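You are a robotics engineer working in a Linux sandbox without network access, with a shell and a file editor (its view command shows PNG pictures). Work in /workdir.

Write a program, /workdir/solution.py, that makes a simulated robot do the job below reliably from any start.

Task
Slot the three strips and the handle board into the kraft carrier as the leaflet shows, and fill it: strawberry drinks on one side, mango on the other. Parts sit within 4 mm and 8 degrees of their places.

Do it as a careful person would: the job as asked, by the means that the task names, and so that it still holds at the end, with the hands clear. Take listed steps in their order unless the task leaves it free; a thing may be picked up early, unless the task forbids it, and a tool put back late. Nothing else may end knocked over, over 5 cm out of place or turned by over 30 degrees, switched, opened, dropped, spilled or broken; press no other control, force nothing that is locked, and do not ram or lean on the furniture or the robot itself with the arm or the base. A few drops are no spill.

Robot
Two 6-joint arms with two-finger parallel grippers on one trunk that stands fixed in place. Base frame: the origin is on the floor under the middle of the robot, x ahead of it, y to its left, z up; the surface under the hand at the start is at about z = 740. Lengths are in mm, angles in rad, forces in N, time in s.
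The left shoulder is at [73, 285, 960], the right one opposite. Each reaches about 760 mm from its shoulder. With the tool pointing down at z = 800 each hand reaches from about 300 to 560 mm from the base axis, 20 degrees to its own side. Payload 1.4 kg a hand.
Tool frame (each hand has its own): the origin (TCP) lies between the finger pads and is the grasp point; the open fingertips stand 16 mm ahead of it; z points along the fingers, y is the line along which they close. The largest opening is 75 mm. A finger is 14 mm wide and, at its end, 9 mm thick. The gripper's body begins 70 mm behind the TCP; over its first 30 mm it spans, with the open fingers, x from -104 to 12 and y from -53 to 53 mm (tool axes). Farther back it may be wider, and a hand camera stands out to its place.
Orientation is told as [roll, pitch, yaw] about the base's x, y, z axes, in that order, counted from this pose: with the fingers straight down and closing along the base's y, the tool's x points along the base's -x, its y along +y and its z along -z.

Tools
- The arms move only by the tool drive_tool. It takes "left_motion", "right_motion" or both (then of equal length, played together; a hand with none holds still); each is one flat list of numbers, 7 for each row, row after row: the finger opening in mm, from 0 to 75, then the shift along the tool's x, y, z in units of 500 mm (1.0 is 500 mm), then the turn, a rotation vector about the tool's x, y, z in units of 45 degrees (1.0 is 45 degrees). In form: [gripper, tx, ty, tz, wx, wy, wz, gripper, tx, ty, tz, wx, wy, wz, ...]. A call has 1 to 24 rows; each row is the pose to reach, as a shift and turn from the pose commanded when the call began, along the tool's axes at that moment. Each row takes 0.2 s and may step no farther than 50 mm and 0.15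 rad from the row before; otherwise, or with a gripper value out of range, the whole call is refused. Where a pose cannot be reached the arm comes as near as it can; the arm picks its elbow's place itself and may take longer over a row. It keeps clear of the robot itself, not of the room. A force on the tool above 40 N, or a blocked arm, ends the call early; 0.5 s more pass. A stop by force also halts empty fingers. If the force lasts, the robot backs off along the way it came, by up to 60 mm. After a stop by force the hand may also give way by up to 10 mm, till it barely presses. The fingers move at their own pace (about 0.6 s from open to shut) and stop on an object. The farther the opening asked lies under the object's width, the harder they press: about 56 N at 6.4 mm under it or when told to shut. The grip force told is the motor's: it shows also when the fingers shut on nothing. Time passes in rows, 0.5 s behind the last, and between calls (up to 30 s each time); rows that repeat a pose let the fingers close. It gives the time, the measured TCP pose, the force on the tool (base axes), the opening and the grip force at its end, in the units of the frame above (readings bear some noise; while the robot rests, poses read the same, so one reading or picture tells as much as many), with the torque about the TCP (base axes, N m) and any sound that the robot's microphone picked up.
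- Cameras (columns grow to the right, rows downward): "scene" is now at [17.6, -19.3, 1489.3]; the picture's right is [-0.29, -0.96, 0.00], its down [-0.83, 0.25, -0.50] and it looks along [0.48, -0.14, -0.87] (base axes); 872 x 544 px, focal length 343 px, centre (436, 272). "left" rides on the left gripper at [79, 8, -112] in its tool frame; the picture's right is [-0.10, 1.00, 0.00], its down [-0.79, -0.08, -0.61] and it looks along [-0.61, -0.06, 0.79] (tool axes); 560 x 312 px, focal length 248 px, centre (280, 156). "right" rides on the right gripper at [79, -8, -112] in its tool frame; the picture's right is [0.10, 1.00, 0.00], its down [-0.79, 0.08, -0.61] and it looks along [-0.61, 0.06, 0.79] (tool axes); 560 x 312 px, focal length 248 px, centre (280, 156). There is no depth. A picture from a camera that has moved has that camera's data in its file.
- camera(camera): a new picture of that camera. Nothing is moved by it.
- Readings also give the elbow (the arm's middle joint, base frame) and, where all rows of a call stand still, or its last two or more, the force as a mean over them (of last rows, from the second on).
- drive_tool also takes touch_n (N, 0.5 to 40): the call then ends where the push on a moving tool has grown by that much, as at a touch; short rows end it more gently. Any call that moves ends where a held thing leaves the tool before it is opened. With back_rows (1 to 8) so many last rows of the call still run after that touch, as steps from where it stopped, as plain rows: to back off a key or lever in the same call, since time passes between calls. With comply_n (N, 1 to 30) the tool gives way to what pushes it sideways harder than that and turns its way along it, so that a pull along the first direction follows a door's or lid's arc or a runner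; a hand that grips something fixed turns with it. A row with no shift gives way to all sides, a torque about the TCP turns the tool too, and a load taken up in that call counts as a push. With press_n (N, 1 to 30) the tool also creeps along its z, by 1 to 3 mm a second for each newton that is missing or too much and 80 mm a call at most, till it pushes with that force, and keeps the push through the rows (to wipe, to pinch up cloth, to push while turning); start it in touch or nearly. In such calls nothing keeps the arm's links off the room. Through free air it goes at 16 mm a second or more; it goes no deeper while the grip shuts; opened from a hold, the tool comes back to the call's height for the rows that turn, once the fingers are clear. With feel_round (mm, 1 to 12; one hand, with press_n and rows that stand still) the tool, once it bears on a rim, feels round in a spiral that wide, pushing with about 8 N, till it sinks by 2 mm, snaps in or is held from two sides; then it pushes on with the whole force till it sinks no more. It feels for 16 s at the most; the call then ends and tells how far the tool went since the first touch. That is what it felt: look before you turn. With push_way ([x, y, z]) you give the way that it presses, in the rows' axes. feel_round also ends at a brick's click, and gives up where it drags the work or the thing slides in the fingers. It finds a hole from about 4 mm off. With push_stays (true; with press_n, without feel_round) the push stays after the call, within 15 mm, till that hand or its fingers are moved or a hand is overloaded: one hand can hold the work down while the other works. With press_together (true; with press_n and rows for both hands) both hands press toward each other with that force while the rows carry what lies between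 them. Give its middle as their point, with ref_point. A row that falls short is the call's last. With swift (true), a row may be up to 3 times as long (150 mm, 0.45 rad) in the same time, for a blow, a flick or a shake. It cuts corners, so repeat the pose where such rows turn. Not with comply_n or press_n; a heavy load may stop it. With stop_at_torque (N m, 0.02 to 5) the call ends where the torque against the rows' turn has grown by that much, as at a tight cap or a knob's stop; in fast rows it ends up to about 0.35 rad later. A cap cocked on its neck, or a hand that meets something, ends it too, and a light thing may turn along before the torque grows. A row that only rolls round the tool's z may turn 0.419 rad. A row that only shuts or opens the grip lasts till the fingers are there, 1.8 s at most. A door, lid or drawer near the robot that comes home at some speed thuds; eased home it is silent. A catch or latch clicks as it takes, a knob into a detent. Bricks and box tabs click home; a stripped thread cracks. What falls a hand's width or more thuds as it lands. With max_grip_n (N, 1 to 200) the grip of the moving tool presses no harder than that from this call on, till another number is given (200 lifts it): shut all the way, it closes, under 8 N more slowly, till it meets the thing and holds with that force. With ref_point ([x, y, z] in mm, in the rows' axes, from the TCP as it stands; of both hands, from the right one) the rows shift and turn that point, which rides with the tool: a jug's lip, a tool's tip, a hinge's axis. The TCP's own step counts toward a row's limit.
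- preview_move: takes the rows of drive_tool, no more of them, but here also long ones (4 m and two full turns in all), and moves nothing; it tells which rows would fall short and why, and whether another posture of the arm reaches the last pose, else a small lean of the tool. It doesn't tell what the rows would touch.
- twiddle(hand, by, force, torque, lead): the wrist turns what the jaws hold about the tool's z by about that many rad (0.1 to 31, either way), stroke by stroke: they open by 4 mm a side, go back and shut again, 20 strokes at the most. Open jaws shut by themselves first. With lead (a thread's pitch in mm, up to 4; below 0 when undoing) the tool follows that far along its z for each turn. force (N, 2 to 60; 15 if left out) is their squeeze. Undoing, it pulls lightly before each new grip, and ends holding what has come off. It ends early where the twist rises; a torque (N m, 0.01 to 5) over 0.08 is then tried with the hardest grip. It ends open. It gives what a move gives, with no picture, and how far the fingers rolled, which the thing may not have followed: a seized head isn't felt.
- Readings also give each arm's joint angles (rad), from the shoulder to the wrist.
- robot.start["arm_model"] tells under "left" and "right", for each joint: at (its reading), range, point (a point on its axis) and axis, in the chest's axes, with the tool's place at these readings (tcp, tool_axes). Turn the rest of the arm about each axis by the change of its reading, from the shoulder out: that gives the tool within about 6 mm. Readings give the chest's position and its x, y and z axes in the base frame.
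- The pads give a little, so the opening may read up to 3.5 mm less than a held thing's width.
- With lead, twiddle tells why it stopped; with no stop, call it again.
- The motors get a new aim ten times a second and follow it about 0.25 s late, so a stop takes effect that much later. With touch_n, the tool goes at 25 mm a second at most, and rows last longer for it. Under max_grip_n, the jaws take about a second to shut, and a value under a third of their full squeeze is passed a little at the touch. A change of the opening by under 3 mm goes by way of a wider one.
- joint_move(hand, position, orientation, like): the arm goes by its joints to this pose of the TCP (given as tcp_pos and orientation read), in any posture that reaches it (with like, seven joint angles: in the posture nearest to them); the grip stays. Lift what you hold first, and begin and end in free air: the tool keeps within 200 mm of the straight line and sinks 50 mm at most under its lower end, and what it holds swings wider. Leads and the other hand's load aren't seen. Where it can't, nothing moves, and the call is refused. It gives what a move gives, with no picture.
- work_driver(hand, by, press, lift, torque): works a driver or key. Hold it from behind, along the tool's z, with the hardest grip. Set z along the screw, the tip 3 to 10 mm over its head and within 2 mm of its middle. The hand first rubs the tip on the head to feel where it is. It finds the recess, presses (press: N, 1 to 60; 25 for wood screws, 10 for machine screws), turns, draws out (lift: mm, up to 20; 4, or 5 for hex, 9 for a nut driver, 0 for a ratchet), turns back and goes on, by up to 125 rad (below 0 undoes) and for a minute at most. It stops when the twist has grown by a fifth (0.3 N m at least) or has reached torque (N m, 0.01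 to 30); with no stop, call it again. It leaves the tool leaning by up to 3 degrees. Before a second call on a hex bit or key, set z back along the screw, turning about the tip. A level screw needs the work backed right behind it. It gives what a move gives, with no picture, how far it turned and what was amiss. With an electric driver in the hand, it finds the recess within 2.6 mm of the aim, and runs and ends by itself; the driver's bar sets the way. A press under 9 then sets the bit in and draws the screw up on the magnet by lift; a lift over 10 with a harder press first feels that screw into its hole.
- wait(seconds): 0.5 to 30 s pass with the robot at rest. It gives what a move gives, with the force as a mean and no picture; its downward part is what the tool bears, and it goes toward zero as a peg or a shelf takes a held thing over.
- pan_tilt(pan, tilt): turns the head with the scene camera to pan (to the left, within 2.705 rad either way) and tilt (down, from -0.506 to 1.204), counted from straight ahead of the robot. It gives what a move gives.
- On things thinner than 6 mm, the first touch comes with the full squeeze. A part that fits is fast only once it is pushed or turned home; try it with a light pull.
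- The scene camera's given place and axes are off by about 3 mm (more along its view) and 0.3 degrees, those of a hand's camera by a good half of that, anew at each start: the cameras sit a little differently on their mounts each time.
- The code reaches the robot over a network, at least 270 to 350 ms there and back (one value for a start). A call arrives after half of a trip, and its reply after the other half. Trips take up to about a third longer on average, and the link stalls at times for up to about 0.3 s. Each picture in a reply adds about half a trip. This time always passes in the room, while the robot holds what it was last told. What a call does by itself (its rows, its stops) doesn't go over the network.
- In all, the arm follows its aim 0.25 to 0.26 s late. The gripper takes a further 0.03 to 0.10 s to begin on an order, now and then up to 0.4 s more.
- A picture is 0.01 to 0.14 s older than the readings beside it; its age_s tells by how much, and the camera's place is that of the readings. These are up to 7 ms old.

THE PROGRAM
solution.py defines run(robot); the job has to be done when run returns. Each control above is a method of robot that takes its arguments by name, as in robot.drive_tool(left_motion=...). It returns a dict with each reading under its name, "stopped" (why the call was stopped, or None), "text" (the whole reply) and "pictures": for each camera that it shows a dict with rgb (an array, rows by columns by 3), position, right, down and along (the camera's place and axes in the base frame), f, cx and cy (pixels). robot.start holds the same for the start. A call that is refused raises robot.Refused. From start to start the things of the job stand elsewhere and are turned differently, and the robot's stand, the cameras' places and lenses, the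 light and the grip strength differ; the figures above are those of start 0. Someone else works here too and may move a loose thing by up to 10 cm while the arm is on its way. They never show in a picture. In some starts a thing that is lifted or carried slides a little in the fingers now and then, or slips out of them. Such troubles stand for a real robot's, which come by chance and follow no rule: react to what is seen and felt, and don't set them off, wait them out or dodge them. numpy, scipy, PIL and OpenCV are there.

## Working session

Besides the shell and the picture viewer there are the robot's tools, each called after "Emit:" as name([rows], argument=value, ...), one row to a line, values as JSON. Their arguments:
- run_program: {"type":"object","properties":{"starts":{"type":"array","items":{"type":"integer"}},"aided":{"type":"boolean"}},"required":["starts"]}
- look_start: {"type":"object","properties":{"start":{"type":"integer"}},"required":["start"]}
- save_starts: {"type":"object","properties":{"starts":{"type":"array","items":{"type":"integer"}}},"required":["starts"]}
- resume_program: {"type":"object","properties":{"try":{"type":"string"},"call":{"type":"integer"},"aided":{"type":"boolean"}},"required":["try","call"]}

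Start 0 reads:
time: 0.0
left_tcp_pos: [271.7, 17.1, 967.0]
left_orientation: [-0.009, 0.002, -0.004]
left_wrist_force: [-0.4, 0.3, -0.6]
left_moment: [0.01, 0.0, -0.02]
left_gripper_width: 74.8
left_gripper_force: 0.0
left_joint angles: [0.833, 0.422, 0.0, 1.365, 1.349, 1.564, 0.829]
left_elbow: [145.8, 207.5, 1200.9]
right_tcp_pos: [309.7, -243.9, 965.3]
right_orientation: [0.007, -0.002, 0.002]
right_wrist_force: [0.3, 0.2, 0.5]
right_moment: [0.0, -0.01, 0.01]
right_gripper_width: 74.8
right_gripper_force: 0.2
right_joint angles: [0.185, 0.099, 0.0, 1.778, 1.26, 1.566, 0.183]
right_elbow: [104.7, -291.6, 1222.2]
chest position: [-0.0, 0.0, 960.0]
chest axes: [[1.0, 0.0004, 0.0], [-0.0004, 1.0, 0.0], [0.0, 0.0, 1.0]]
head pan, tilt: [-0.295, 1.051]
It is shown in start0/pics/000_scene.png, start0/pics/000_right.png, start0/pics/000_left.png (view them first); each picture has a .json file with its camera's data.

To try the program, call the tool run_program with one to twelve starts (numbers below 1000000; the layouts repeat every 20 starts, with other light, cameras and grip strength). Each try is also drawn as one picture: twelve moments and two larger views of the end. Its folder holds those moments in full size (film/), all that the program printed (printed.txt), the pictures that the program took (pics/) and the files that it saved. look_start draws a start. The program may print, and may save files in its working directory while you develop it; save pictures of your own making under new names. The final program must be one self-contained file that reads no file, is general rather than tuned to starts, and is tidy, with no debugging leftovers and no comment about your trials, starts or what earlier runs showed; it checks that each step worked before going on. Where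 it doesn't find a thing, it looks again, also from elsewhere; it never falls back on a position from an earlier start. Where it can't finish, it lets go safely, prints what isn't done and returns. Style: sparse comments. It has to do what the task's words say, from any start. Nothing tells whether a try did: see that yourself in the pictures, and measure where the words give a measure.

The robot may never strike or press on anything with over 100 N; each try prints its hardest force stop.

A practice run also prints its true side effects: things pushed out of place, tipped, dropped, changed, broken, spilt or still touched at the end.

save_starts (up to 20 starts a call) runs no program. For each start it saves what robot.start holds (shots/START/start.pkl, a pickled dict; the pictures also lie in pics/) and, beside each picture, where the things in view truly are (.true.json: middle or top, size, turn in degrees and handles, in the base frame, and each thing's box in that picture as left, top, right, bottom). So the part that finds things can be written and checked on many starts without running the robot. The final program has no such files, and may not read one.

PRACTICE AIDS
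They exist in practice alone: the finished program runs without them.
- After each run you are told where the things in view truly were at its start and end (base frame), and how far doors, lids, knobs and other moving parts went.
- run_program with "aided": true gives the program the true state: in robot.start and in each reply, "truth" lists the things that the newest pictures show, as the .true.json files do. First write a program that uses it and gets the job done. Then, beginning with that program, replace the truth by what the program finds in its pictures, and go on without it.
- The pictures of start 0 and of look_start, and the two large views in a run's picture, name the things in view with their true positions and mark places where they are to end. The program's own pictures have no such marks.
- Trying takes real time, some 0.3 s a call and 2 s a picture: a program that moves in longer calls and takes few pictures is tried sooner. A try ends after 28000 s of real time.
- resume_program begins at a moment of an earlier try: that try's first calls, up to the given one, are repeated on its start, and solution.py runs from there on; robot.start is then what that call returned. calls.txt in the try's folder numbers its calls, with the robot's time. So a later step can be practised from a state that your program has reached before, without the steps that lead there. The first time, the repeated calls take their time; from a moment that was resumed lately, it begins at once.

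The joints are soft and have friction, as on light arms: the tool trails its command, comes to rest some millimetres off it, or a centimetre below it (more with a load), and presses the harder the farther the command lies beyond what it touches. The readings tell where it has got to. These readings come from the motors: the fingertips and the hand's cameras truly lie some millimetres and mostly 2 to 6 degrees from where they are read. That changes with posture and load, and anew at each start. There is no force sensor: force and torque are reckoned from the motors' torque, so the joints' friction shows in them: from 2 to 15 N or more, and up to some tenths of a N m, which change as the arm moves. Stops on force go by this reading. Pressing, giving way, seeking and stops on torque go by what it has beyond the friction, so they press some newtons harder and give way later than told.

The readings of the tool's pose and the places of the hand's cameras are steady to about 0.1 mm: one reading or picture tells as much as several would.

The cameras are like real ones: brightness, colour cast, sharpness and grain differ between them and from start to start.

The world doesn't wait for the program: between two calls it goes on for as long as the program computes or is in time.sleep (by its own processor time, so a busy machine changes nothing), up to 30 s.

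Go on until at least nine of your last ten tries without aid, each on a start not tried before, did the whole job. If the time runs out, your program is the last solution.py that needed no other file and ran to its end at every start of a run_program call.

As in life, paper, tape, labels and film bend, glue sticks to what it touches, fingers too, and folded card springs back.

```bash
cd /workdir; ls -laR . | head -50; cat start0/pics/*.json; nproc; free -g; python3 -V
```

```text
.:
total 16
drwxr-xr-x  4 agent agent 4096 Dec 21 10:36 .
drwxr-xr-x 22 root  root  4096 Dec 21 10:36 ..
drwxr-xr-x  2 agent agent 4096 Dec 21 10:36 pics
drwxr-xr-x  3 agent agent 4096 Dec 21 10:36 start0

./pics:
total 8
drwxr-xr-x 2 agent agent 4096 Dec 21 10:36 .
drwxr-xr-x 4 agent agent 4096 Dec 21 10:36 ..

./start0:
total 12
drwxr-xr-x 3 agent agent 4096 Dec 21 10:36 .
drwxr-xr-x 4 agent agent 4096 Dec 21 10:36 ..
drwxr-xr-x 2 agent agent 4096 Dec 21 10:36 pics

./start0/pics:
total 1160
drwxr-xr-x 2 agent agent   4096 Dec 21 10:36 .
drwxr-xr-x 3 agent agent   4096 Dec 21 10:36 ..
-rw-r--r-- 1 agent agent    197 Jan  1  1970 000_left.json
-rw-r--r-- 1 agent agent 257283 Jan  1  1970 000_left.png
-rw-r--r-- 1 agent agent    196 Jan  1  1970 000_right.json
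-rw-r--r-- 1 agent agent 261247 Jan  1  1970 000_right.png
-rw-r--r-- 1 agent agent    196 Jan  1  1970 000_scene.json
-rw-r--r-- 1 agent agent 646778 Jan  1  1970 000_scene.png
{"position": [192.9, 26.3, 1079.6], "right": [0.1014, 0.9948, -0.0106], "down": [0.7872, -0.0737, 0.6124], "along": [0.6084, -0.0704, -0.7905], "f": 247.7, "cx": 280.0, "cy": 156.0, "age_s": 0.021}{"position": [229.9, -252.5, 1077.4], "right": [-0.0987, 0.9951, 0.0054], "down": [0.7851, 0.0745, 0.615], "along": [0.6115, 0.0649, -0.7885], "f": 247.7, "cx": 280.0, "cy": 156.0, "age_s": 0.044}{"position": [17.6, -19.3, 1489.3], "right": [-0.2896, -0.9571, 0.0], "down": [-0.8306, 0.2513, -0.4969], "along": [0.4756, -0.1439, -0.8678], "f": 342.6, "cx": 436.0, "cy": 272.0, "age_s": 0.024}2
               total        used        free      shared  buff/cache   available
Mem:               3           0           3           0           0           3
Swap:              0           0           0
Python 3.13.15
```

View /workdir/start0/pics/000_scene.png

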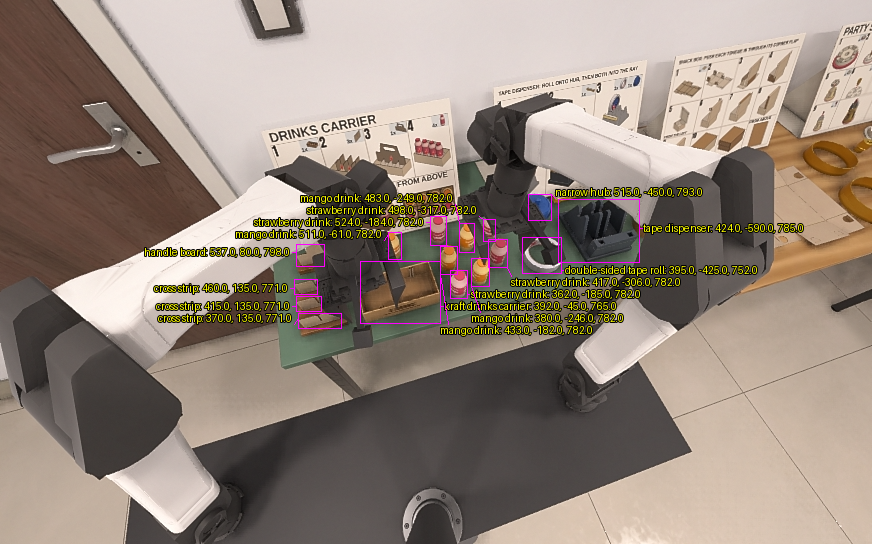

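View /workdir/start0/pics/000_right.png

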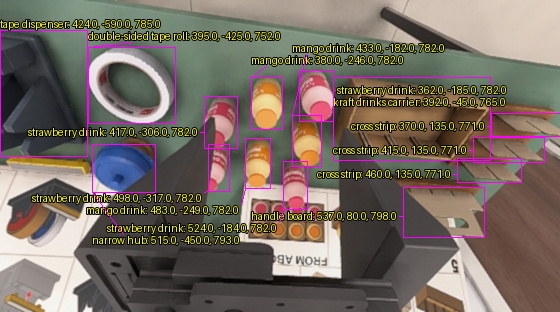

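View /workdir/start0/pics/000_left.png

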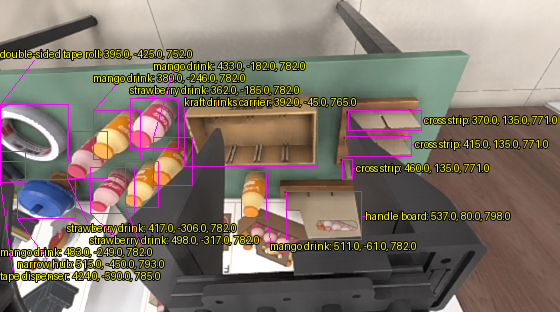

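Emit:
save_starts(starts=[0,1,2,3,4,5,6,7,8,9,10,11,12,13,14,15,16,17,18,19])

```text
shots/0: start.pkl, pics/000_scene.true.json, pics/000_right.true.json, pics/000_left.true.json
shots/1: start.pkl, pics/000_scene.true.json, pics/000_right.true.json, pics/000_left.true.json
shots/2: start.pkl, pics/000_scene.true.json, pics/000_right.true.json, pics/000_left.true.json
shots/3: start.pkl, pics/000_scene.true.json, pics/000_right.true.json, pics/000_left.true.json
shots/4: start.pkl, pics/000_scene.true.json, pics/000_right.true.json, pics/000_left.true.json
shots/5: start.pkl, pics/000_scene.true.json, pics/000_right.true.json, pics/000_left.true.json
shots/6: start.pkl, pics/000_scene.true.json, pics/000_right.true.json, pics/000_left.true.json
shots/7: start.pkl, pics/000_scene.true.json, pics/000_right.true.json, pics/000_left.true.json
shots/8: start.pkl, pics/000_scene.true.json, pics/000_right.true.json, pics/000_left.true.json
shots/9: start.pkl, pics/000_scene.true.json, pics/000_right.true.json, pics/000_left.true.json
shots/10: start.pkl, pics/000_scene.true.json, pics/000_right.true.json, pics/000_left.true.json
shots/11: start.pkl, pics/000_scene.true.json, pics/000_right.true.json, pics/000_left.true.json
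shots/12: start.pkl, pics/000_scene.true.json, pics/000_right.true.json, pics/000_left.true.json
shots/13: start.pkl, pics/000_scene.true.json, pics/000_right.true.json, pics/000_left.true.json
shots/14: start.pkl, pics/000_scene.true.json, pics/000_right.true.json, pics/000_left.true.json
shots/15: start.pkl, pics/000_scene.true.json, pics/000_right.true.json, pics/000_left.true.json
shots/16: start.pkl, pics/000_scene.true.json, pics/000_right.true.json, pics/000_left.true.json
shots/17: start.pkl, pics/000_scene.true.json, pics/000_right.true.json, pics/000_left.true.json
shots/18: start.pkl, pics/000_scene.true.json, pics/000_right.true.json, pics/000_left.true.json
shots/19: start.pkl, pics/000_scene.true.json, pics/000_right.true.json, pics/000_left.true.json
```

```bash
cd /workdir; ls -la shots/0 shots/0/pics; cat shots/0/pics/000_scene.true.json; echo; python3 -c "
import pickle
s=pickle.load(open('shots/0/start.pkl','rb'))
for k,v in s.items():
    if k=='pictures':
        for c,p in v.items(): print(c,{a:(b if a!='rgb' else b.shape) for a,b in p.items()})
    else: print(k,v)
"; pip list 2>/dev/null
```

```text
shots/0:
total 2432
drwxr-xr-x  3 agent agent    4096 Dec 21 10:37 .
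drwxr-xr-x 22 agent agent    4096 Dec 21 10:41 ..
drwxr-xr-x  2 agent agent    4096 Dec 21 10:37 pics
-rw-r--r--  1 agent agent 2476170 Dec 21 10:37 start.pkl

shots/0/pics:
total 1136
drwxr-xr-x 2 agent agent   4096 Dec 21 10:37 .
drwxr-xr-x 3 agent agent   4096 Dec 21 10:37 ..
-rw-r--r-- 1 agent agent    197 Jan  1  1970 000_left.json
-rw-r--r-- 1 agent agent 239941 Jan  1  1970 000_left.png
-rw-r--r-- 1 agent agent   2758 Jan  1  1970 000_left.true.json
-rw-r--r-- 1 agent agent    196 Jan  1  1970 000_right.json
-rw-r--r-- 1 agent agent 244140 Jan  1  1970 000_right.png
-rw-r--r-- 1 agent agent   2760 Jan  1  1970 000_right.true.json
-rw-r--r-- 1 agent agent    196 Jan  1  1970 000_scene.json
-rw-r--r-- 1 agent agent 641436 Jan  1  1970 000_scene.png
-rw-r--r-- 1 agent agent   2800 Jan  1  1970 000_scene.true.json
{"time_s": 0.0, "things": [{"name": "kraft drinks carrier", "centre": [392.0, -45.0, 765.0], "size": [178.0, 91.0, 50.0], "yaw": -90.0, "tilt": 0, "foot_top_z": [740.0, 790.0], "box": [360, 261, 440, 323]}, {"name": "cross strip", "centre": [370.0, 135.0, 771.0], "size": [84.0, 3.0, 54.0], "yaw": -90.0, "tilt": 0, "foot_top_z": [744.0, 798.0], "box": [298, 313, 341, 328]}, {"name": "cross strip", "centre": [415.0, 135.0, 771.0], "size": [84.0, 3.0, 54.0], "yaw": -90.0, "tilt": 0, "foot_top_z": [744.0, 798.0], "box": [296, 296, 321, 311]}, {"name": "cross strip", "centre": [460.0, 135.0, 771.0], "size": [84.0, 3.0, 54.0], "yaw": -90.0, "tilt": 0, "foot_top_z": [744.0, 798.0], "box": [294, 279, 317, 294]}, {"name": "handle board", "centre": [537.0, 80.0, 798.0], "size": [170.0, 3.0, 108.0], "yaw": -90.0, "tilt": 2, "foot_top_z": [744.0, 852.0], "box": [296, 244, 324, 266]}, {"name": "strawberry drink", "centre": [362.0, -185.0, 782.0], "size": [38.0, 38.0, 84.0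], "yaw": -90.0, "tilt": 0, "foot_top_z": [740.0, 824.0], "box": [450, 270, 467, 298]}, {"name": "strawberry drink", "centre": [417.0, -306.0, 782.0], "size": [38.0, 38.0, 84.0], "yaw": -98.0, "tilt": 0, "foot_top_z": [740.0, 824.0], "box": [488, 239, 507, 267]}, {"name": "strawberry drink", "centre": [498.0, -317.0, 782.0], "size": [38.0, 38.0, 84.0], "yaw": -32.0, "tilt": 0, "foot_top_z": [740.0, 824.0], "box": [483, 219, 495, 241]}, {"name": "strawberry drink", "centre": [524.0, -184.0, 782.0], "size": [38.0, 38.0, 84.0], "yaw": 15.0, "tilt": 0, "foot_top_z": [740.0, 824.0], "box": [430, 216, 446, 245]}, {"name": "mango drink", "centre": [380.0, -246.0, 782.0], "size": [38.0, 38.0, 84.0], "yaw": 85.0, "tilt": 0, "foot_top_z": [740.0, 824.0], "box": [471, 258, 489, 286]}, {"name": "mango drink", "centre": [511.0, -61.0, 782.0], "size": [38.0, 38.0, 84.0], "yaw": -149.0, "tilt": 0, "foot_top_z": [740.0, 824.0], "box": [388, 232, 401, 259]}, {"name": "mango drink", "centre": [483.0, -249.0, 782.0], "size": [38.0, 38.0, 84.0], "yaw": -146.0, "tilt": 0, "foot_top_z": [740.0, 824.0], "box": [459, 223, 474, 252]}, {"name": "mango drink", "centre": [433.0, -182.0, 782.0], "size": [38.0, 38.0, 84.0], "yaw": -93.0, "tilt": 0, "foot_top_z": [740.0, 824.0], "box": [440, 246, 457, 274]}, {"name": "double-sided tape roll", "centre": [395.0, -425.0, 752.0], "size": [98.0, 98.0, 24.0], "yaw": -90.0, "tilt": 0, "foot_top_z": [740.0, 764.0], "box": [522, 237, 561, 273]}, {"name": "narrow hub", "centre": [515.0, -450.0, 793.0], "size": [85.0, 85.0, 56.0], "yaw": -90.0, "tilt": 0, "foot_top_z": [765.0, 821.0], "box": [528, 194, 551, 220]}, {"name": "tape dispenser", "centre": [424.0, -590.0, 785.0], "size": [132.0, 160.0, 90.0], "yaw": -90.0, "tilt": 0, "foot_top_z": [740.0, 830.0], "box":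 [558, 199, 639, 262]}]}
stopped None
text time: 0.0
left_tcp_pos: [271.7, 17.1, 967.0]
left_orientation: [-0.009, 0.002, -0.004]
left_wrist_force: [-0.4, 0.3, -0.6]
left_moment: [0.01, 0.0, -0.02]
left_gripper_width: 74.8
left_gripper_force: 0.0
left_joint angles: [0.833, 0.422, 0.0, 1.365, 1.349, 1.564, 0.829]
left_elbow: [145.8, 207.5, 1200.9]
right_tcp_pos: [309.7, -243.9, 965.3]
right_orientation: [0.007, -0.002, 0.002]
right_wrist_force: [0.3, 0.2, 0.5]
right_moment: [0.0, -0.01, 0.01]
right_gripper_width: 74.8
right_gripper_force: 0.2
right_joint angles: [0.185, 0.099, 0.0, 1.778, 1.26, 1.566, 0.183]
right_elbow: [104.7, -291.6, 1222.2]
chest position: [-0.0, 0.0, 960.0]
chest axes: [[1.0, 0.0004, 0.0], [-0.0004, 1.0, 0.0], [0.0, 0.0, 1.0]]
head pan, tilt: [-0.295, 1.051]
time 0.0
left_tcp_pos [271.7, 17.1, 967.0]
left_orientation [-0.009, 0.002, -0.004]
left_wrist_force [-0.4, 0.3, -0.6]
left_moment [0.01, 0.0, -0.02]
left_gripper_width 74.8
left_gripper_force 0.0
left_joint angles [0.833, 0.422, 0.0, 1.365, 1.349, 1.564, 0.829]
left_elbow [145.8, 207.5, 1200.9]
right_tcp_pos [309.7, -243.9, 965.3]
right_orientation [0.007, -0.002, 0.002]
right_wrist_force [0.3, 0.2, 0.5]
right_moment [0.0, -0.01, 0.01]
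right_gripper_width 74.8
right_gripper_force 0.2
right_joint angles [0.185, 0.099, 0.0, 1.778, 1.26, 1.566, 0.183]
right_elbow [104.7, -291.6, 1222.2]
chest position [-0.0, 0.0, 960.0]
chest axes [[1.0, 0.0004, 0.0], [-0.0004, 1.0, 0.0], [0.0, 0.0, 1.0]]
head pan, tilt [-0.295, 1.051]
scene {'position': array([  17.6,  -19.3, 1489.3]), 'right': array([-0.2896, -0.9571,  0.    ]), 'down': array([-0.8306,  0.2513, -0.4969]), 'along': array([ 0.4756, -0.1439, -0.8678]), 'f': 342.6, 'cx': 436.0, 'cy': 272.0, 'age_s': 0.024, 'rgb': (544, 872, 3)}
right {'position': array([ 229.9, -252.5, 1077.4]), 'right': array([-0.0987,  0.9951,  0.0054]), 'down': array([0.7851, 0.0745, 0.615 ]), 'along': array([ 0.6115,  0.0649, -0.7885]), 'f': 247.7, 'cx': 280.0, 'cy': 156.0, 'age_s': 0.044, 'rgb': (312, 560, 3)}
left {'position': array([ 192.9,   26.3, 1079.6]), 'right': array([ 0.1014,  0.9948, -0.0106]), 'down': array([ 0.7872, -0.0737,  0.6124]), 'along': array([ 0.6084, -0.0704, -0.7905]), 'f': 247.7, 'cx': 280.0, 'cy': 156.0, 'age_s': 0.021, 'rgb': (312, 560, 3)}
arm_model {'left': {'at': [0.83322, 0.4215, 0.0, 1.3645, 1.34966, 1.56312, 0.82938], 'range': [[-2.58309, 3.01942], [-1.53589, 2.05949], [0.0, 0.0], [0.03491, 3.05433], [-1.53589, 1.53589], [0.03491, 3.10669], [-2.05949, 2.05949]], 'point': [[60.0, 300.0, -40.9], [73.4, 285.2, 0.0], [73.4, 285.2, 0.0], [146.1, 205.2, 240.9], [315.6, 18.6, 247.2], [342.5, -10.9, 173.4], [315.9, 18.0, 137.9]], 'axis': [[0.0, 0.0, -1.0], [0.7401, 0.6725, 0.0], [0.0, 0.0, 0.0], [0.7401, 0.6725, 0.0], [0.7401, 0.6725, 0.0], [0.6725, -0.7401, 0.0059], [0.0017, 0.0095, 1.0]], 'slides': [False, False, False, False, False, False, False], 'tcp': [271.7, 16.9, 7.0], 'tool_axes': [[-1.0, 0.0038, 0.0016], [0.0038, 0.9999, -0.0095], [-0.0017, -0.0095, -1.0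]]}, 'right': {'at': [0.185, 0.10036, 0.0, 1.77779, 1.2603, 1.56486, 0.18343], 'range': [[-2.58309, 3.01942], [-1.53589, 2.05949], [0.0, 0.0], [0.03491, 3.05433], [-1.53589, 1.53589], [0.03491, 3.10669], [-2.05949, 2.05949]], 'point': [[60.0, -300.0, -40.9], [79.7, -296.3, 0.0], [79.7, -296.3, 0.0], [105.6, -291.4, 262.7], [353.0, -245.2, 245.7], [392.1, -237.9, 171.8], [353.3, -244.9, 136.4]], 'axis': [[0.0, 0.0, 1.0], [-0.1839, 0.9829, 0.0], [0.0, 0.0, 0.0], [-0.1839, 0.9829, 0.0], [-0.1839, 0.9829, 0.0], [-0.9829, -0.1839, -0.003], [0.0019, 0.0063, -1.0]], 'slides': [False, False, False, False, False, False, False], 'tcp': [309.6, -244.2, 5.3], 'tool_axes': [[-1.0, -0.0015, -0.0019], [-0.0015, 1.0, 0.0063], [0.0019, 0.0063, -1.0]]}}
```

```bash
cd /workdir; mkdir -p tmp; python3 -c "
import json,pickle,numpy as np
for i in range(20):
    s=pickle.load(open(f'shots/{i}/start.pkl','rb'))
    print('=====',i,s['left_tcp_pos'],s['right_tcp_pos'],s['head pan, tilt'],s['pictures']['scene']['f'],s['pictures']['left']['f'], s['chest position'])
    seen=set()
    for c in ['scene','left','right']:
        for t in json.load(open(f'shots/{i}/pics/000_{c}.true.json'))['things']:
            k=(t['name'],tuple(t['centre']))
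            if k in seen: continue
            seen.add(k)
            print('  ',t['name'],t['centre'],t['size'],t['yaw'],t['tilt'])
" > tmp/all.txt; grep -v drink\  tmp/all.txt | head -170
```

```text
===== 0 [271.7, 17.1, 967.0] [309.7, -243.9, 965.3] [-0.295, 1.051] 342.6 247.7 [-0.0, 0.0, 960.0]
   kraft drinks carrier [392.0, -45.0, 765.0] [178.0, 91.0, 50.0] -90.0 0
   cross strip [370.0, 135.0, 771.0] [84.0, 3.0, 54.0] -90.0 0
   cross strip [415.0, 135.0, 771.0] [84.0, 3.0, 54.0] -90.0 0
   cross strip [460.0, 135.0, 771.0] [84.0, 3.0, 54.0] -90.0 0
   handle board [537.0, 80.0, 798.0] [170.0, 3.0, 108.0] -90.0 2
   double-sided tape roll [395.0, -425.0, 752.0] [98.0, 98.0, 24.0] -90.0 0
   narrow hub [515.0, -450.0, 793.0] [85.0, 85.0, 56.0] -90.0 0
   tape dispenser [424.0, -590.0, 785.0] [132.0, 160.0, 90.0] -90.0 0
===== 1 [257.5, 86.1, 1015.0] [333.7, -210.3, 965.9] [-0.122, 1.126] 404.9 247.7 [-0.3, -0.0, 960.1]
   kraft drinks carrier [290.0, 20.0, 765.0] [178.0, 91.0, 50.0] -91.0 0
   cross strip [270.0, 185.0, 771.0] [84.0, 3.0, 54.0] -90.0 0
   cross strip [315.0, 185.0, 771.0] [84.0, 3.0, 54.0] -90.0 0
   cross strip [360.0, 185.0, 771.0] [84.0, 3.0, 54.0] -90.0 0
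   handle board [437.0, 130.0, 798.0] [170.0, 3.0, 108.0] -90.0 2
   narrow hub [415.0, -400.0, 793.0] [85.0, 85.0, 56.0] -90.0 0
   double-sided tape roll [295.0, -375.0, 752.0] [98.0, 98.0, 24.0] -90.0 0
   leaflet [578.0, -7.0, 873.0] [420.0, 193.0, 265.0] -90.0 0
===== 2 [311.7, 117.5, 966.1] [257.1, -468.8, 964.0] [0.089, 1.068] 374.1 247.7 [-0.0, 0.1, 960.0]
   kraft drinks carrier [423.0, 74.0, 765.0] [178.0, 91.0, 50.0] -87.0 0
   cross strip [370.0, 235.0, 771.0] [84.0, 3.0, 54.0] -90.0 0
   cross strip [415.0, 235.0, 771.0] [84.0, 3.0, 54.0] -90.0 0
   cross strip [460.0, 235.0, 771.0] [84.0, 3.0, 54.0] -90.0 0
   handle board [537.0, 180.0, 798.0] [170.0, 3.0, 108.0] -90.0 2
   tape dispenser [424.0, -490.0, 785.0] [132.0, 160.0, 90.0] -90.0 0
   double-sided tape roll [395.0, -325.0, 752.0] [98.0, 98.0, 24.0] -90.0 0
   kraft tape roll [395.0, -655.0, 758.0] [102.0, 102.0, 36.0] -90.0 0
===== 3 [301.1, 142.5, 965.6] [311.1, -118.8, 987.8] [0.232, 1.148] 372.1 247.7 [0.1, -0.0, 959.9]
   kraft drinks carrier [306.0, 44.0, 765.0] [178.0, 91.0, 50.0] -88.0 0
   cross strip [270.0, 235.0, 771.0] [84.0, 3.0, 54.0] -90.0 0
   cross strip [315.0, 235.0, 771.0] [84.0, 3.0, 54.0] -90.0 0
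   cross strip [360.0, 235.0, 771.0] [84.0, 3.0, 54.0] -90.0 0
   handle board [437.0, 180.0, 798.0] [170.0, 3.0, 108.0] -90.0 2
   leaflet [568.0, 93.0, 873.0] [420.0, 193.0, 265.0] -91.0 0
   double-sided tape roll [295.0, -325.0, 752.0] [98.0, 98.0, 24.0] -90.0 0
   narrow hub [415.0, -350.0, 793.0] [85.0, 85.0, 56.0] -90.0 0
===== 4 [274.2, 13.8, 968.1] [284.8, -311.3, 998.9] [-0.288, 1.052] 339.6 247.7 [0.1, -0.1, 960.0]
   kraft drinks carrier [369.0, -96.0, 765.0] [178.0, 91.0, 50.0] -136.0 0
   cross strip [320.0, 85.0, 771.0] [84.0, 3.0, 54.0] -90.0 0
   cross strip [365.0, 85.0, 771.0] [84.0, 3.0, 54.0] -90.0 0
   cross strip [410.0, 85.0, 771.0] [84.0, 3.0, 54.0] -90.0 0
   handle board [487.0, 30.0, 798.0] [170.0, 3.0, 108.0] -90.0 2
   double-sided tape roll [345.0, -475.0, 752.0] [98.0, 98.0, 24.0] -90.0 0
   narrow hub [465.0, -500.0, 793.0] [85.0, 85.0, 56.0] -90.0 0
   leaflet [625.0, -46.0, 873.0] [420.0, 193.0, 265.0] -89.0 0
===== 5 [271.6, -10.6, 967.7] [304.3, -316.7, 965.6] [-0.248, 1.03] 428.9 247.7 [0.1, -0.0, 960.0]
   kraft drinks carrier [413.0, -79.0, 765.0] [178.0, 91.0, 50.0] -87.0 0
   cross strip [370.0, 85.0, 771.0] [84.0, 3.0, 54.0] -90.0 0
   cross strip [415.0, 85.0, 771.0] [84.0, 3.0, 54.0] -90.0 0
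   cross strip [460.0, 85.0, 771.0] [84.0, 3.0, 54.0] -90.0 0
   handle board [537.0, 30.0, 798.0] [170.0, 3.0, 108.0] -90.0 2
   double-sided tape roll [395.0, -475.0, 752.0] [98.0, 98.0, 24.0] -90.0 0
   narrow hub [515.0, -500.0, 793.0] [85.0, 85.0, 56.0] -90.0 0
   tape dispenser [424.0, -640.0, 785.0] [132.0, 160.0, 90.0] -90.0 0
===== 6 [297.6, 150.0, 965.6] [303.8, -135.8, 965.8] [0.166, 1.058] 339.1 247.7 [-0.0, -0.0, 960.0]
   kraft drinks carrier [305.0, 50.0, 765.0] [178.0, 91.0, 50.0] -90.0 0
   cross strip [270.0, 235.0, 771.0] [84.0, 3.0, 54.0] -90.0 0
   cross strip [315.0, 235.0, 771.0] [84.0, 3.0, 54.0] -90.0 0
   cross strip [360.0, 235.0, 771.0] [84.0, 3.0, 54.0] -90.0 0
   handle board [437.0, 180.0, 798.0] [170.0, 3.0, 108.0] -90.0 2
   double-sided tape roll [295.0, -325.0, 752.0] [98.0, 98.0, 24.0] -90.0 0
   narrow hub [415.0, -350.0, 793.0] [85.0, 85.0, 56.0] -90.0 0
   leaflet [575.0, 50.0, 873.0] [420.0, 193.0, 265.0] -90.0 0
===== 7 [264.7, 65.9, 967.2] [328.4, -217.1, 965.6] [-0.098, 1.098] 402.6 247.7 [0.1, 0.0, 960.0]
   kraft drinks carrier [320.0, -19.0, 765.0] [178.0, 91.0, 50.0] -91.0 0
   cross strip [270.0, 135.0, 771.0] [84.0, 3.0, 54.0] -90.0 0
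   cross strip [315.0, 135.0, 771.0] [84.0, 3.0, 54.0] -90.0 0
   cross strip [360.0, 135.0, 771.0] [84.0, 3.0, 54.0] -90.0 0
   handle board [437.0, 80.0, 798.0] [170.0, 3.0, 108.0] -90.0 2
   double-sided tape roll [295.0, -425.0, 752.0] [98.0, 98.0, 24.0] -90.0 0
   narrow hub [415.0, -450.0, 793.0] [85.0, 85.0, 56.0] -90.0 0
   leaflet [565.0, -37.0, 873.0] [420.0, 193.0, 265.0] -93.0 0
===== 8 [314.0, 103.9, 965.7] [249.4, -480.7, 1019.3] [0.051, 1.079] 440.2 247.7 [0.1, 0.1, 960.1]
   kraft drinks carrier [442.0, 13.0, 765.0] [178.0, 91.0, 50.0] -104.0 0
   cross strip [370.0, 185.0, 771.0] [84.0, 3.0, 54.0] -90.0 0
   cross strip [415.0, 185.0, 771.0] [84.0, 3.0, 54.0] -90.0 0
   cross strip [460.0, 185.0, 771.0] [84.0, 3.0, 54.0] -90.0 0
   handle board [537.0, 130.0, 798.0] [170.0, 3.0, 108.0] -90.0 2
   tape dispenser [424.0, -540.0, 785.0] [132.0, 160.0, 90.0] -90.0 0
   double-sided tape roll [395.0, -375.0, 752.0] [98.0, 98.0, 24.0] -90.0 0
   narrow hub [515.0, -400.0, 793.0] [85.0, 85.0, 56.0] -90.0 0
===== 9 [263.1, 73.4, 1009.8] [305.8, -132.2, 967.1] [-0.208, 1.045] 401.5 247.7 [-0.0, 0.1, 960.0]
   kraft drinks carrier [374.0, 8.0, 765.0] [178.0, 91.0, 50.0] -90.0 0
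   cross strip [320.0, 185.0, 771.0] [84.0, 3.0, 54.0] -90.0 0
   cross strip [365.0, 185.0, 771.0] [84.0, 3.0, 54.0] -90.0 0
   cross strip [410.0, 185.0, 771.0] [84.0, 3.0, 54.0] -90.0 0
   handle board [487.0, 130.0, 798.0] [170.0, 3.0, 108.0] -90.0 2
   double-sided tape roll [345.0, -375.0, 752.0] [98.0, 98.0, 24.0] -90.0 0
   narrow hub [465.0, -400.0, 793.0] [85.0, 85.0, 56.0] -90.0 0
   leaflet [618.0, 46.0, 873.0] [420.0, 193.0, 265.0] -93.0 0
===== 10 [269.4, -35.0, 968.0] [278.9, -330.5, 965.4] [-0.353, 1.079] 348.1 247.7 [-0.1, 0.1, 960.0]
   kraft drinks carrier [314.0, -85.0, 765.0] [178.0, 91.0, 50.0] -72.0 0
   cross strip [270.0, 85.0, 771.0] [84.0, 3.0, 54.0] -90.0 0
   cross strip [315.0, 85.0, 771.0] [84.0, 3.0, 54.0] -90.0 0
   cross strip [360.0, 85.0, 771.0] [84.0, 3.0, 54.0] -90.0 0
   handle board [437.0, 30.0, 798.0] [170.0, 3.0, 108.0] -90.0 2
   double-sided tape roll [295.0, -475.0, 752.0] [98.0, 98.0, 24.0] -90.0 0
   narrow hub [415.0, -500.0, 793.0] [85.0, 85.0, 56.0] -90.0 0
   leaflet [571.0, -100.0, 873.0] [420.0, 193.0, 265.0] -90.0 0
===== 11 [270.6, 48.3, 966.7] [277.6, -184.1, 1029.9] [-0.209, 1.012] 432.3 247.7 [-0.1, -0.0, 959.9]
   kraft drinks carrier [402.0, -19.0, 765.0] [178.0, 91.0, 50.0] -89.0 0
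   cross strip [370.0, 185.0, 771.0] [84.0, 3.0, 54.0] -90.0 0
   cross strip [415.0, 185.0, 771.0] [84.0, 3.0, 54.0] -90.0 0
   cross strip [460.0, 185.0, 771.0] [84.0, 3.0, 54.0] -90.0 0
   handle board [537.0, 130.0, 798.0] [170.0, 3.0, 108.0] -90.0 2
   double-sided tape roll [395.0, -375.0, 752.0] [98.0, 98.0, 24.0] -90.0 0
   narrow hub [515.0, -400.0, 793.0] [85.0, 85.0, 56.0] -90.0 0
   leaflet [671.0, 0.0, 873.0] [420.0, 193.0, 265.0] -90.0 0
===== 12 [273.7, 15.7, 968.3] [269.0, -287.2, 1011.5] [-0.192, 1.096] 329.2 247.7 [0.0, -0.2, 960.1]
   kraft drinks carrier [261.0, -89.0, 765.0] [178.0, 91.0, 50.0] -90.0 0
   cross strip [270.0, 85.0, 771.0] [84.0, 3.0, 54.0] -90.0 0
   cross strip [315.0, 85.0, 771.0] [84.0, 3.0, 54.0] -90.0 0
   cross strip [360.0, 85.0, 771.0] [84.0, 3.0, 54.0] -90.0 0
   handle board [437.0, 30.0, 798.0] [170.0, 3.0, 108.0] -90.0 2
   double-sided tape roll [295.0, -475.0, 752.0] [98.0, 98.0, 24.0] -90.0 0
   leaflet [579.0, -39.0, 873.0] [420.0, 193.0, 265.0] -90.0 0
   narrow hub [415.0, -500.0, 793.0] [85.0, 85.0, 56.0] -90.0 0
===== 13 [274.1, 5.2, 967.4] [297.2, -258.8, 989.1] [0.063, 1.189] 341.6 247.7 [0.2, -0.1, 960.1]
   kraft drinks carrier [318.0, -33.0, 765.0] [178.0, 91.0, 50.0] -89.0 0
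   cross strip [320.0, 135.0, 771.0] [84.0, 3.0, 54.0] -90.0 0
   cross strip [365.0, 135.0, 771.0] [84.0, 3.0, 54.0] -90.0 0
   cross strip [410.0, 135.0, 771.0] [84.0, 3.0, 54.0] -90.0 0
   handle board [487.0, 80.0, 798.0] [170.0, 3.0, 108.0] -90.0 2
   double-sided tape roll [345.0, -425.0, 752.0] [98.0, 98.0, 24.0] -90.0 0
   narrow hub [465.0, -450.0, 793.0] [85.0, 85.0, 56.0] -90.0 0
   leaflet [621.0, -91.0, 873.0] [420.0, 193.0, 265.0] -91.0 0
===== 14 [270.9, 20.2, 992.2] [319.8, -230.9, 993.6] [-0.37, 1.084] 351.7 247.7 [-0.0, 0.1, 959.9]
   kraft drinks carrier [309.0, -100.0, 765.0] [178.0, 91.0, 50.0] -90.0 0
   cross strip [270.0, 85.0, 771.0] [84.0, 3.0, 54.0] -90.0 0
   cross strip [315.0, 85.0, 771.0] [84.0, 3.0, 54.0] -90.0 0
   cross strip [360.0, 85.0, 771.0] [84.0, 3.0, 54.0] -90.0 0
   handle board [437.0, 30.0, 798.0] [170.0, 3.0, 108.0] -90.0 2
   leaflet [576.0, -131.0, 873.0] [420.0, 193.0, 265.0] -91.0 0
   double-sided tape roll [295.0, -475.0, 752.0] [98.0, 98.0, 24.0] -90.0 0
   narrow hub [415.0, -500.0, 793.0] [85.0, 85.0, 56.0] -90.0 0
===== 15 [269.8, -35.0, 968.8] [285.8, -271.7, 966.5] [-0.323, 1.124] 394.6 247.7 [-0.1, -0.0, 960.0]
   kraft drinks carrier [291.0, -92.0, 765.0] [178.0, 91.0, 50.0] 126.0 0
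   cross strip [270.0, 85.0, 771.0] [84.0, 3.0, 54.0] -90.0 0
   cross strip [315.0, 85.0, 771.0] [84.0, 3.0, 54.0] -90.0 0
   cross strip [360.0, 85.0, 771.0] [84.0, 3.0, 54.0] -90.0 0
   handle board [437.0, 30.0, 798.0] [170.0, 3.0, 108.0] -90.0 2
   double-sided tape roll [295.0, -475.0, 752.0] [98.0, 98.0, 24.0] -90.0 0
   narrow hub [415.0, -500.0, 793.0] [85.0, 85.0, 56.0] -90.0 0
   leaflet [567.0, -88.0, 873.0] [420.0, 193.0, 265.0] -90.0 0
===== 16 [315.9, 112.6, 966.2] [266.7, -456.6, 1012.4] [0.129, 1.047] 397.8 247.7 [0.0, -0.2, 960.0]
   kraft drinks carrier [385.0, 74.0, 765.0] [178.0, 91.0, 50.0] -89.0 0
   cross strip [370.0, 235.0, 771.0] [84.0, 3.0, 54.0] -90.0 0
   cross strip [415.0, 235.0, 771.0] [84.0, 3.0, 54.0] -90.0 0
   cross strip [460.0, 235.0, 771.0] [84.0, 3.0, 54.0] -90.0 0
   handle board [537.0, 180.0, 798.0] [170.0, 3.0, 108.0] -90.0 2
   tape dispenser [424.0, -490.0, 785.0] [132.0, 160.0, 90.0] -90.0 0
   double-sided tape roll [395.0, -325.0, 752.0] [98.0, 98.0, 24.0] -90.0 0
   kraft tape roll [395.0, -655.0, 758.0] [102.0, 102.0, 36.0] -90.0 0
===== 17 [319.0, 94.7, 967.5] [343.3, -192.4, 966.8] [0.105, 1.079] 411.3 247.7 [0.0, -0.0, 960.0]
   kraft drinks carrier [414.0, 14.0, 765.0] [178.0, 91.0, 50.0] 174.0 0
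   cross strip [320.0, 235.0, 771.0] [84.0, 3.0, 54.0] -90.0 0
   cross strip [365.0, 235.0, 771.0] [84.0, 3.0, 54.0] -90.0 0
   cross strip [410.0, 235.0, 771.0] [84.0, 3.0, 54.0] -90.0 0
   handle board [487.0, 180.0, 798.0] [170.0, 3.0, 108.0] -90.0 2
   double-sided tape roll [345.0, -325.0, 752.0] [98.0, 98.0, 24.0] -90.0 0
   narrow hub [465.0, -350.0, 793.0] [85.0, 85.0, 56.0] -90.0 0
   leaflet [624.0, 39.0, 873.0] [420.0, 193.0, 265.0] -91.0 0
===== 18 [269.3, 43.0, 967.3] [277.5, -279.5, 965.0] [-0.117, 1.094] 445.0 247.7 [0.0, -0.1, 960.3]
   kraft drinks carrier [300.0, -39.0, 765.0] [178.0, 91.0, 50.0] -103.0 0
   cross strip [270.0, 135.0, 771.0] [84.0, 3.0, 54.0] -90.0 0
   cross strip [315.0, 135.0, 771.0] [84.0, 3.0, 54.0] -90.0 0
   cross strip [360.0, 135.0, 771.0] [84.0, 3.0, 54.0] -90.0 0
   handle board [437.0, 80.0, 798.0] [170.0, 3.0, 108.0] -90.0 2
   double-sided tape roll [295.0, -425.0, 752.0] [98.0, 98.0, 24.0] -90.0 0
   narrow hub [415.0, -450.0, 793.0] [85.0, 85.0, 56.0] -90.0 0
```

```bash
cd /workdir; python3 -c "
from PIL import Image
for k in range(2):
    W=Image.new('RGB',(1800,1400))
    for j in range(10):
        i=k*10+j
        im=Image.open(f'shots/{i}/pics/000_scene.png').crop((136,50,736,400))
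        W.paste(im,((j%3)*600,(j//3)*350))
    W.save(f'tmp/sheet{k}.png')
"
```

```text
(no output)
```

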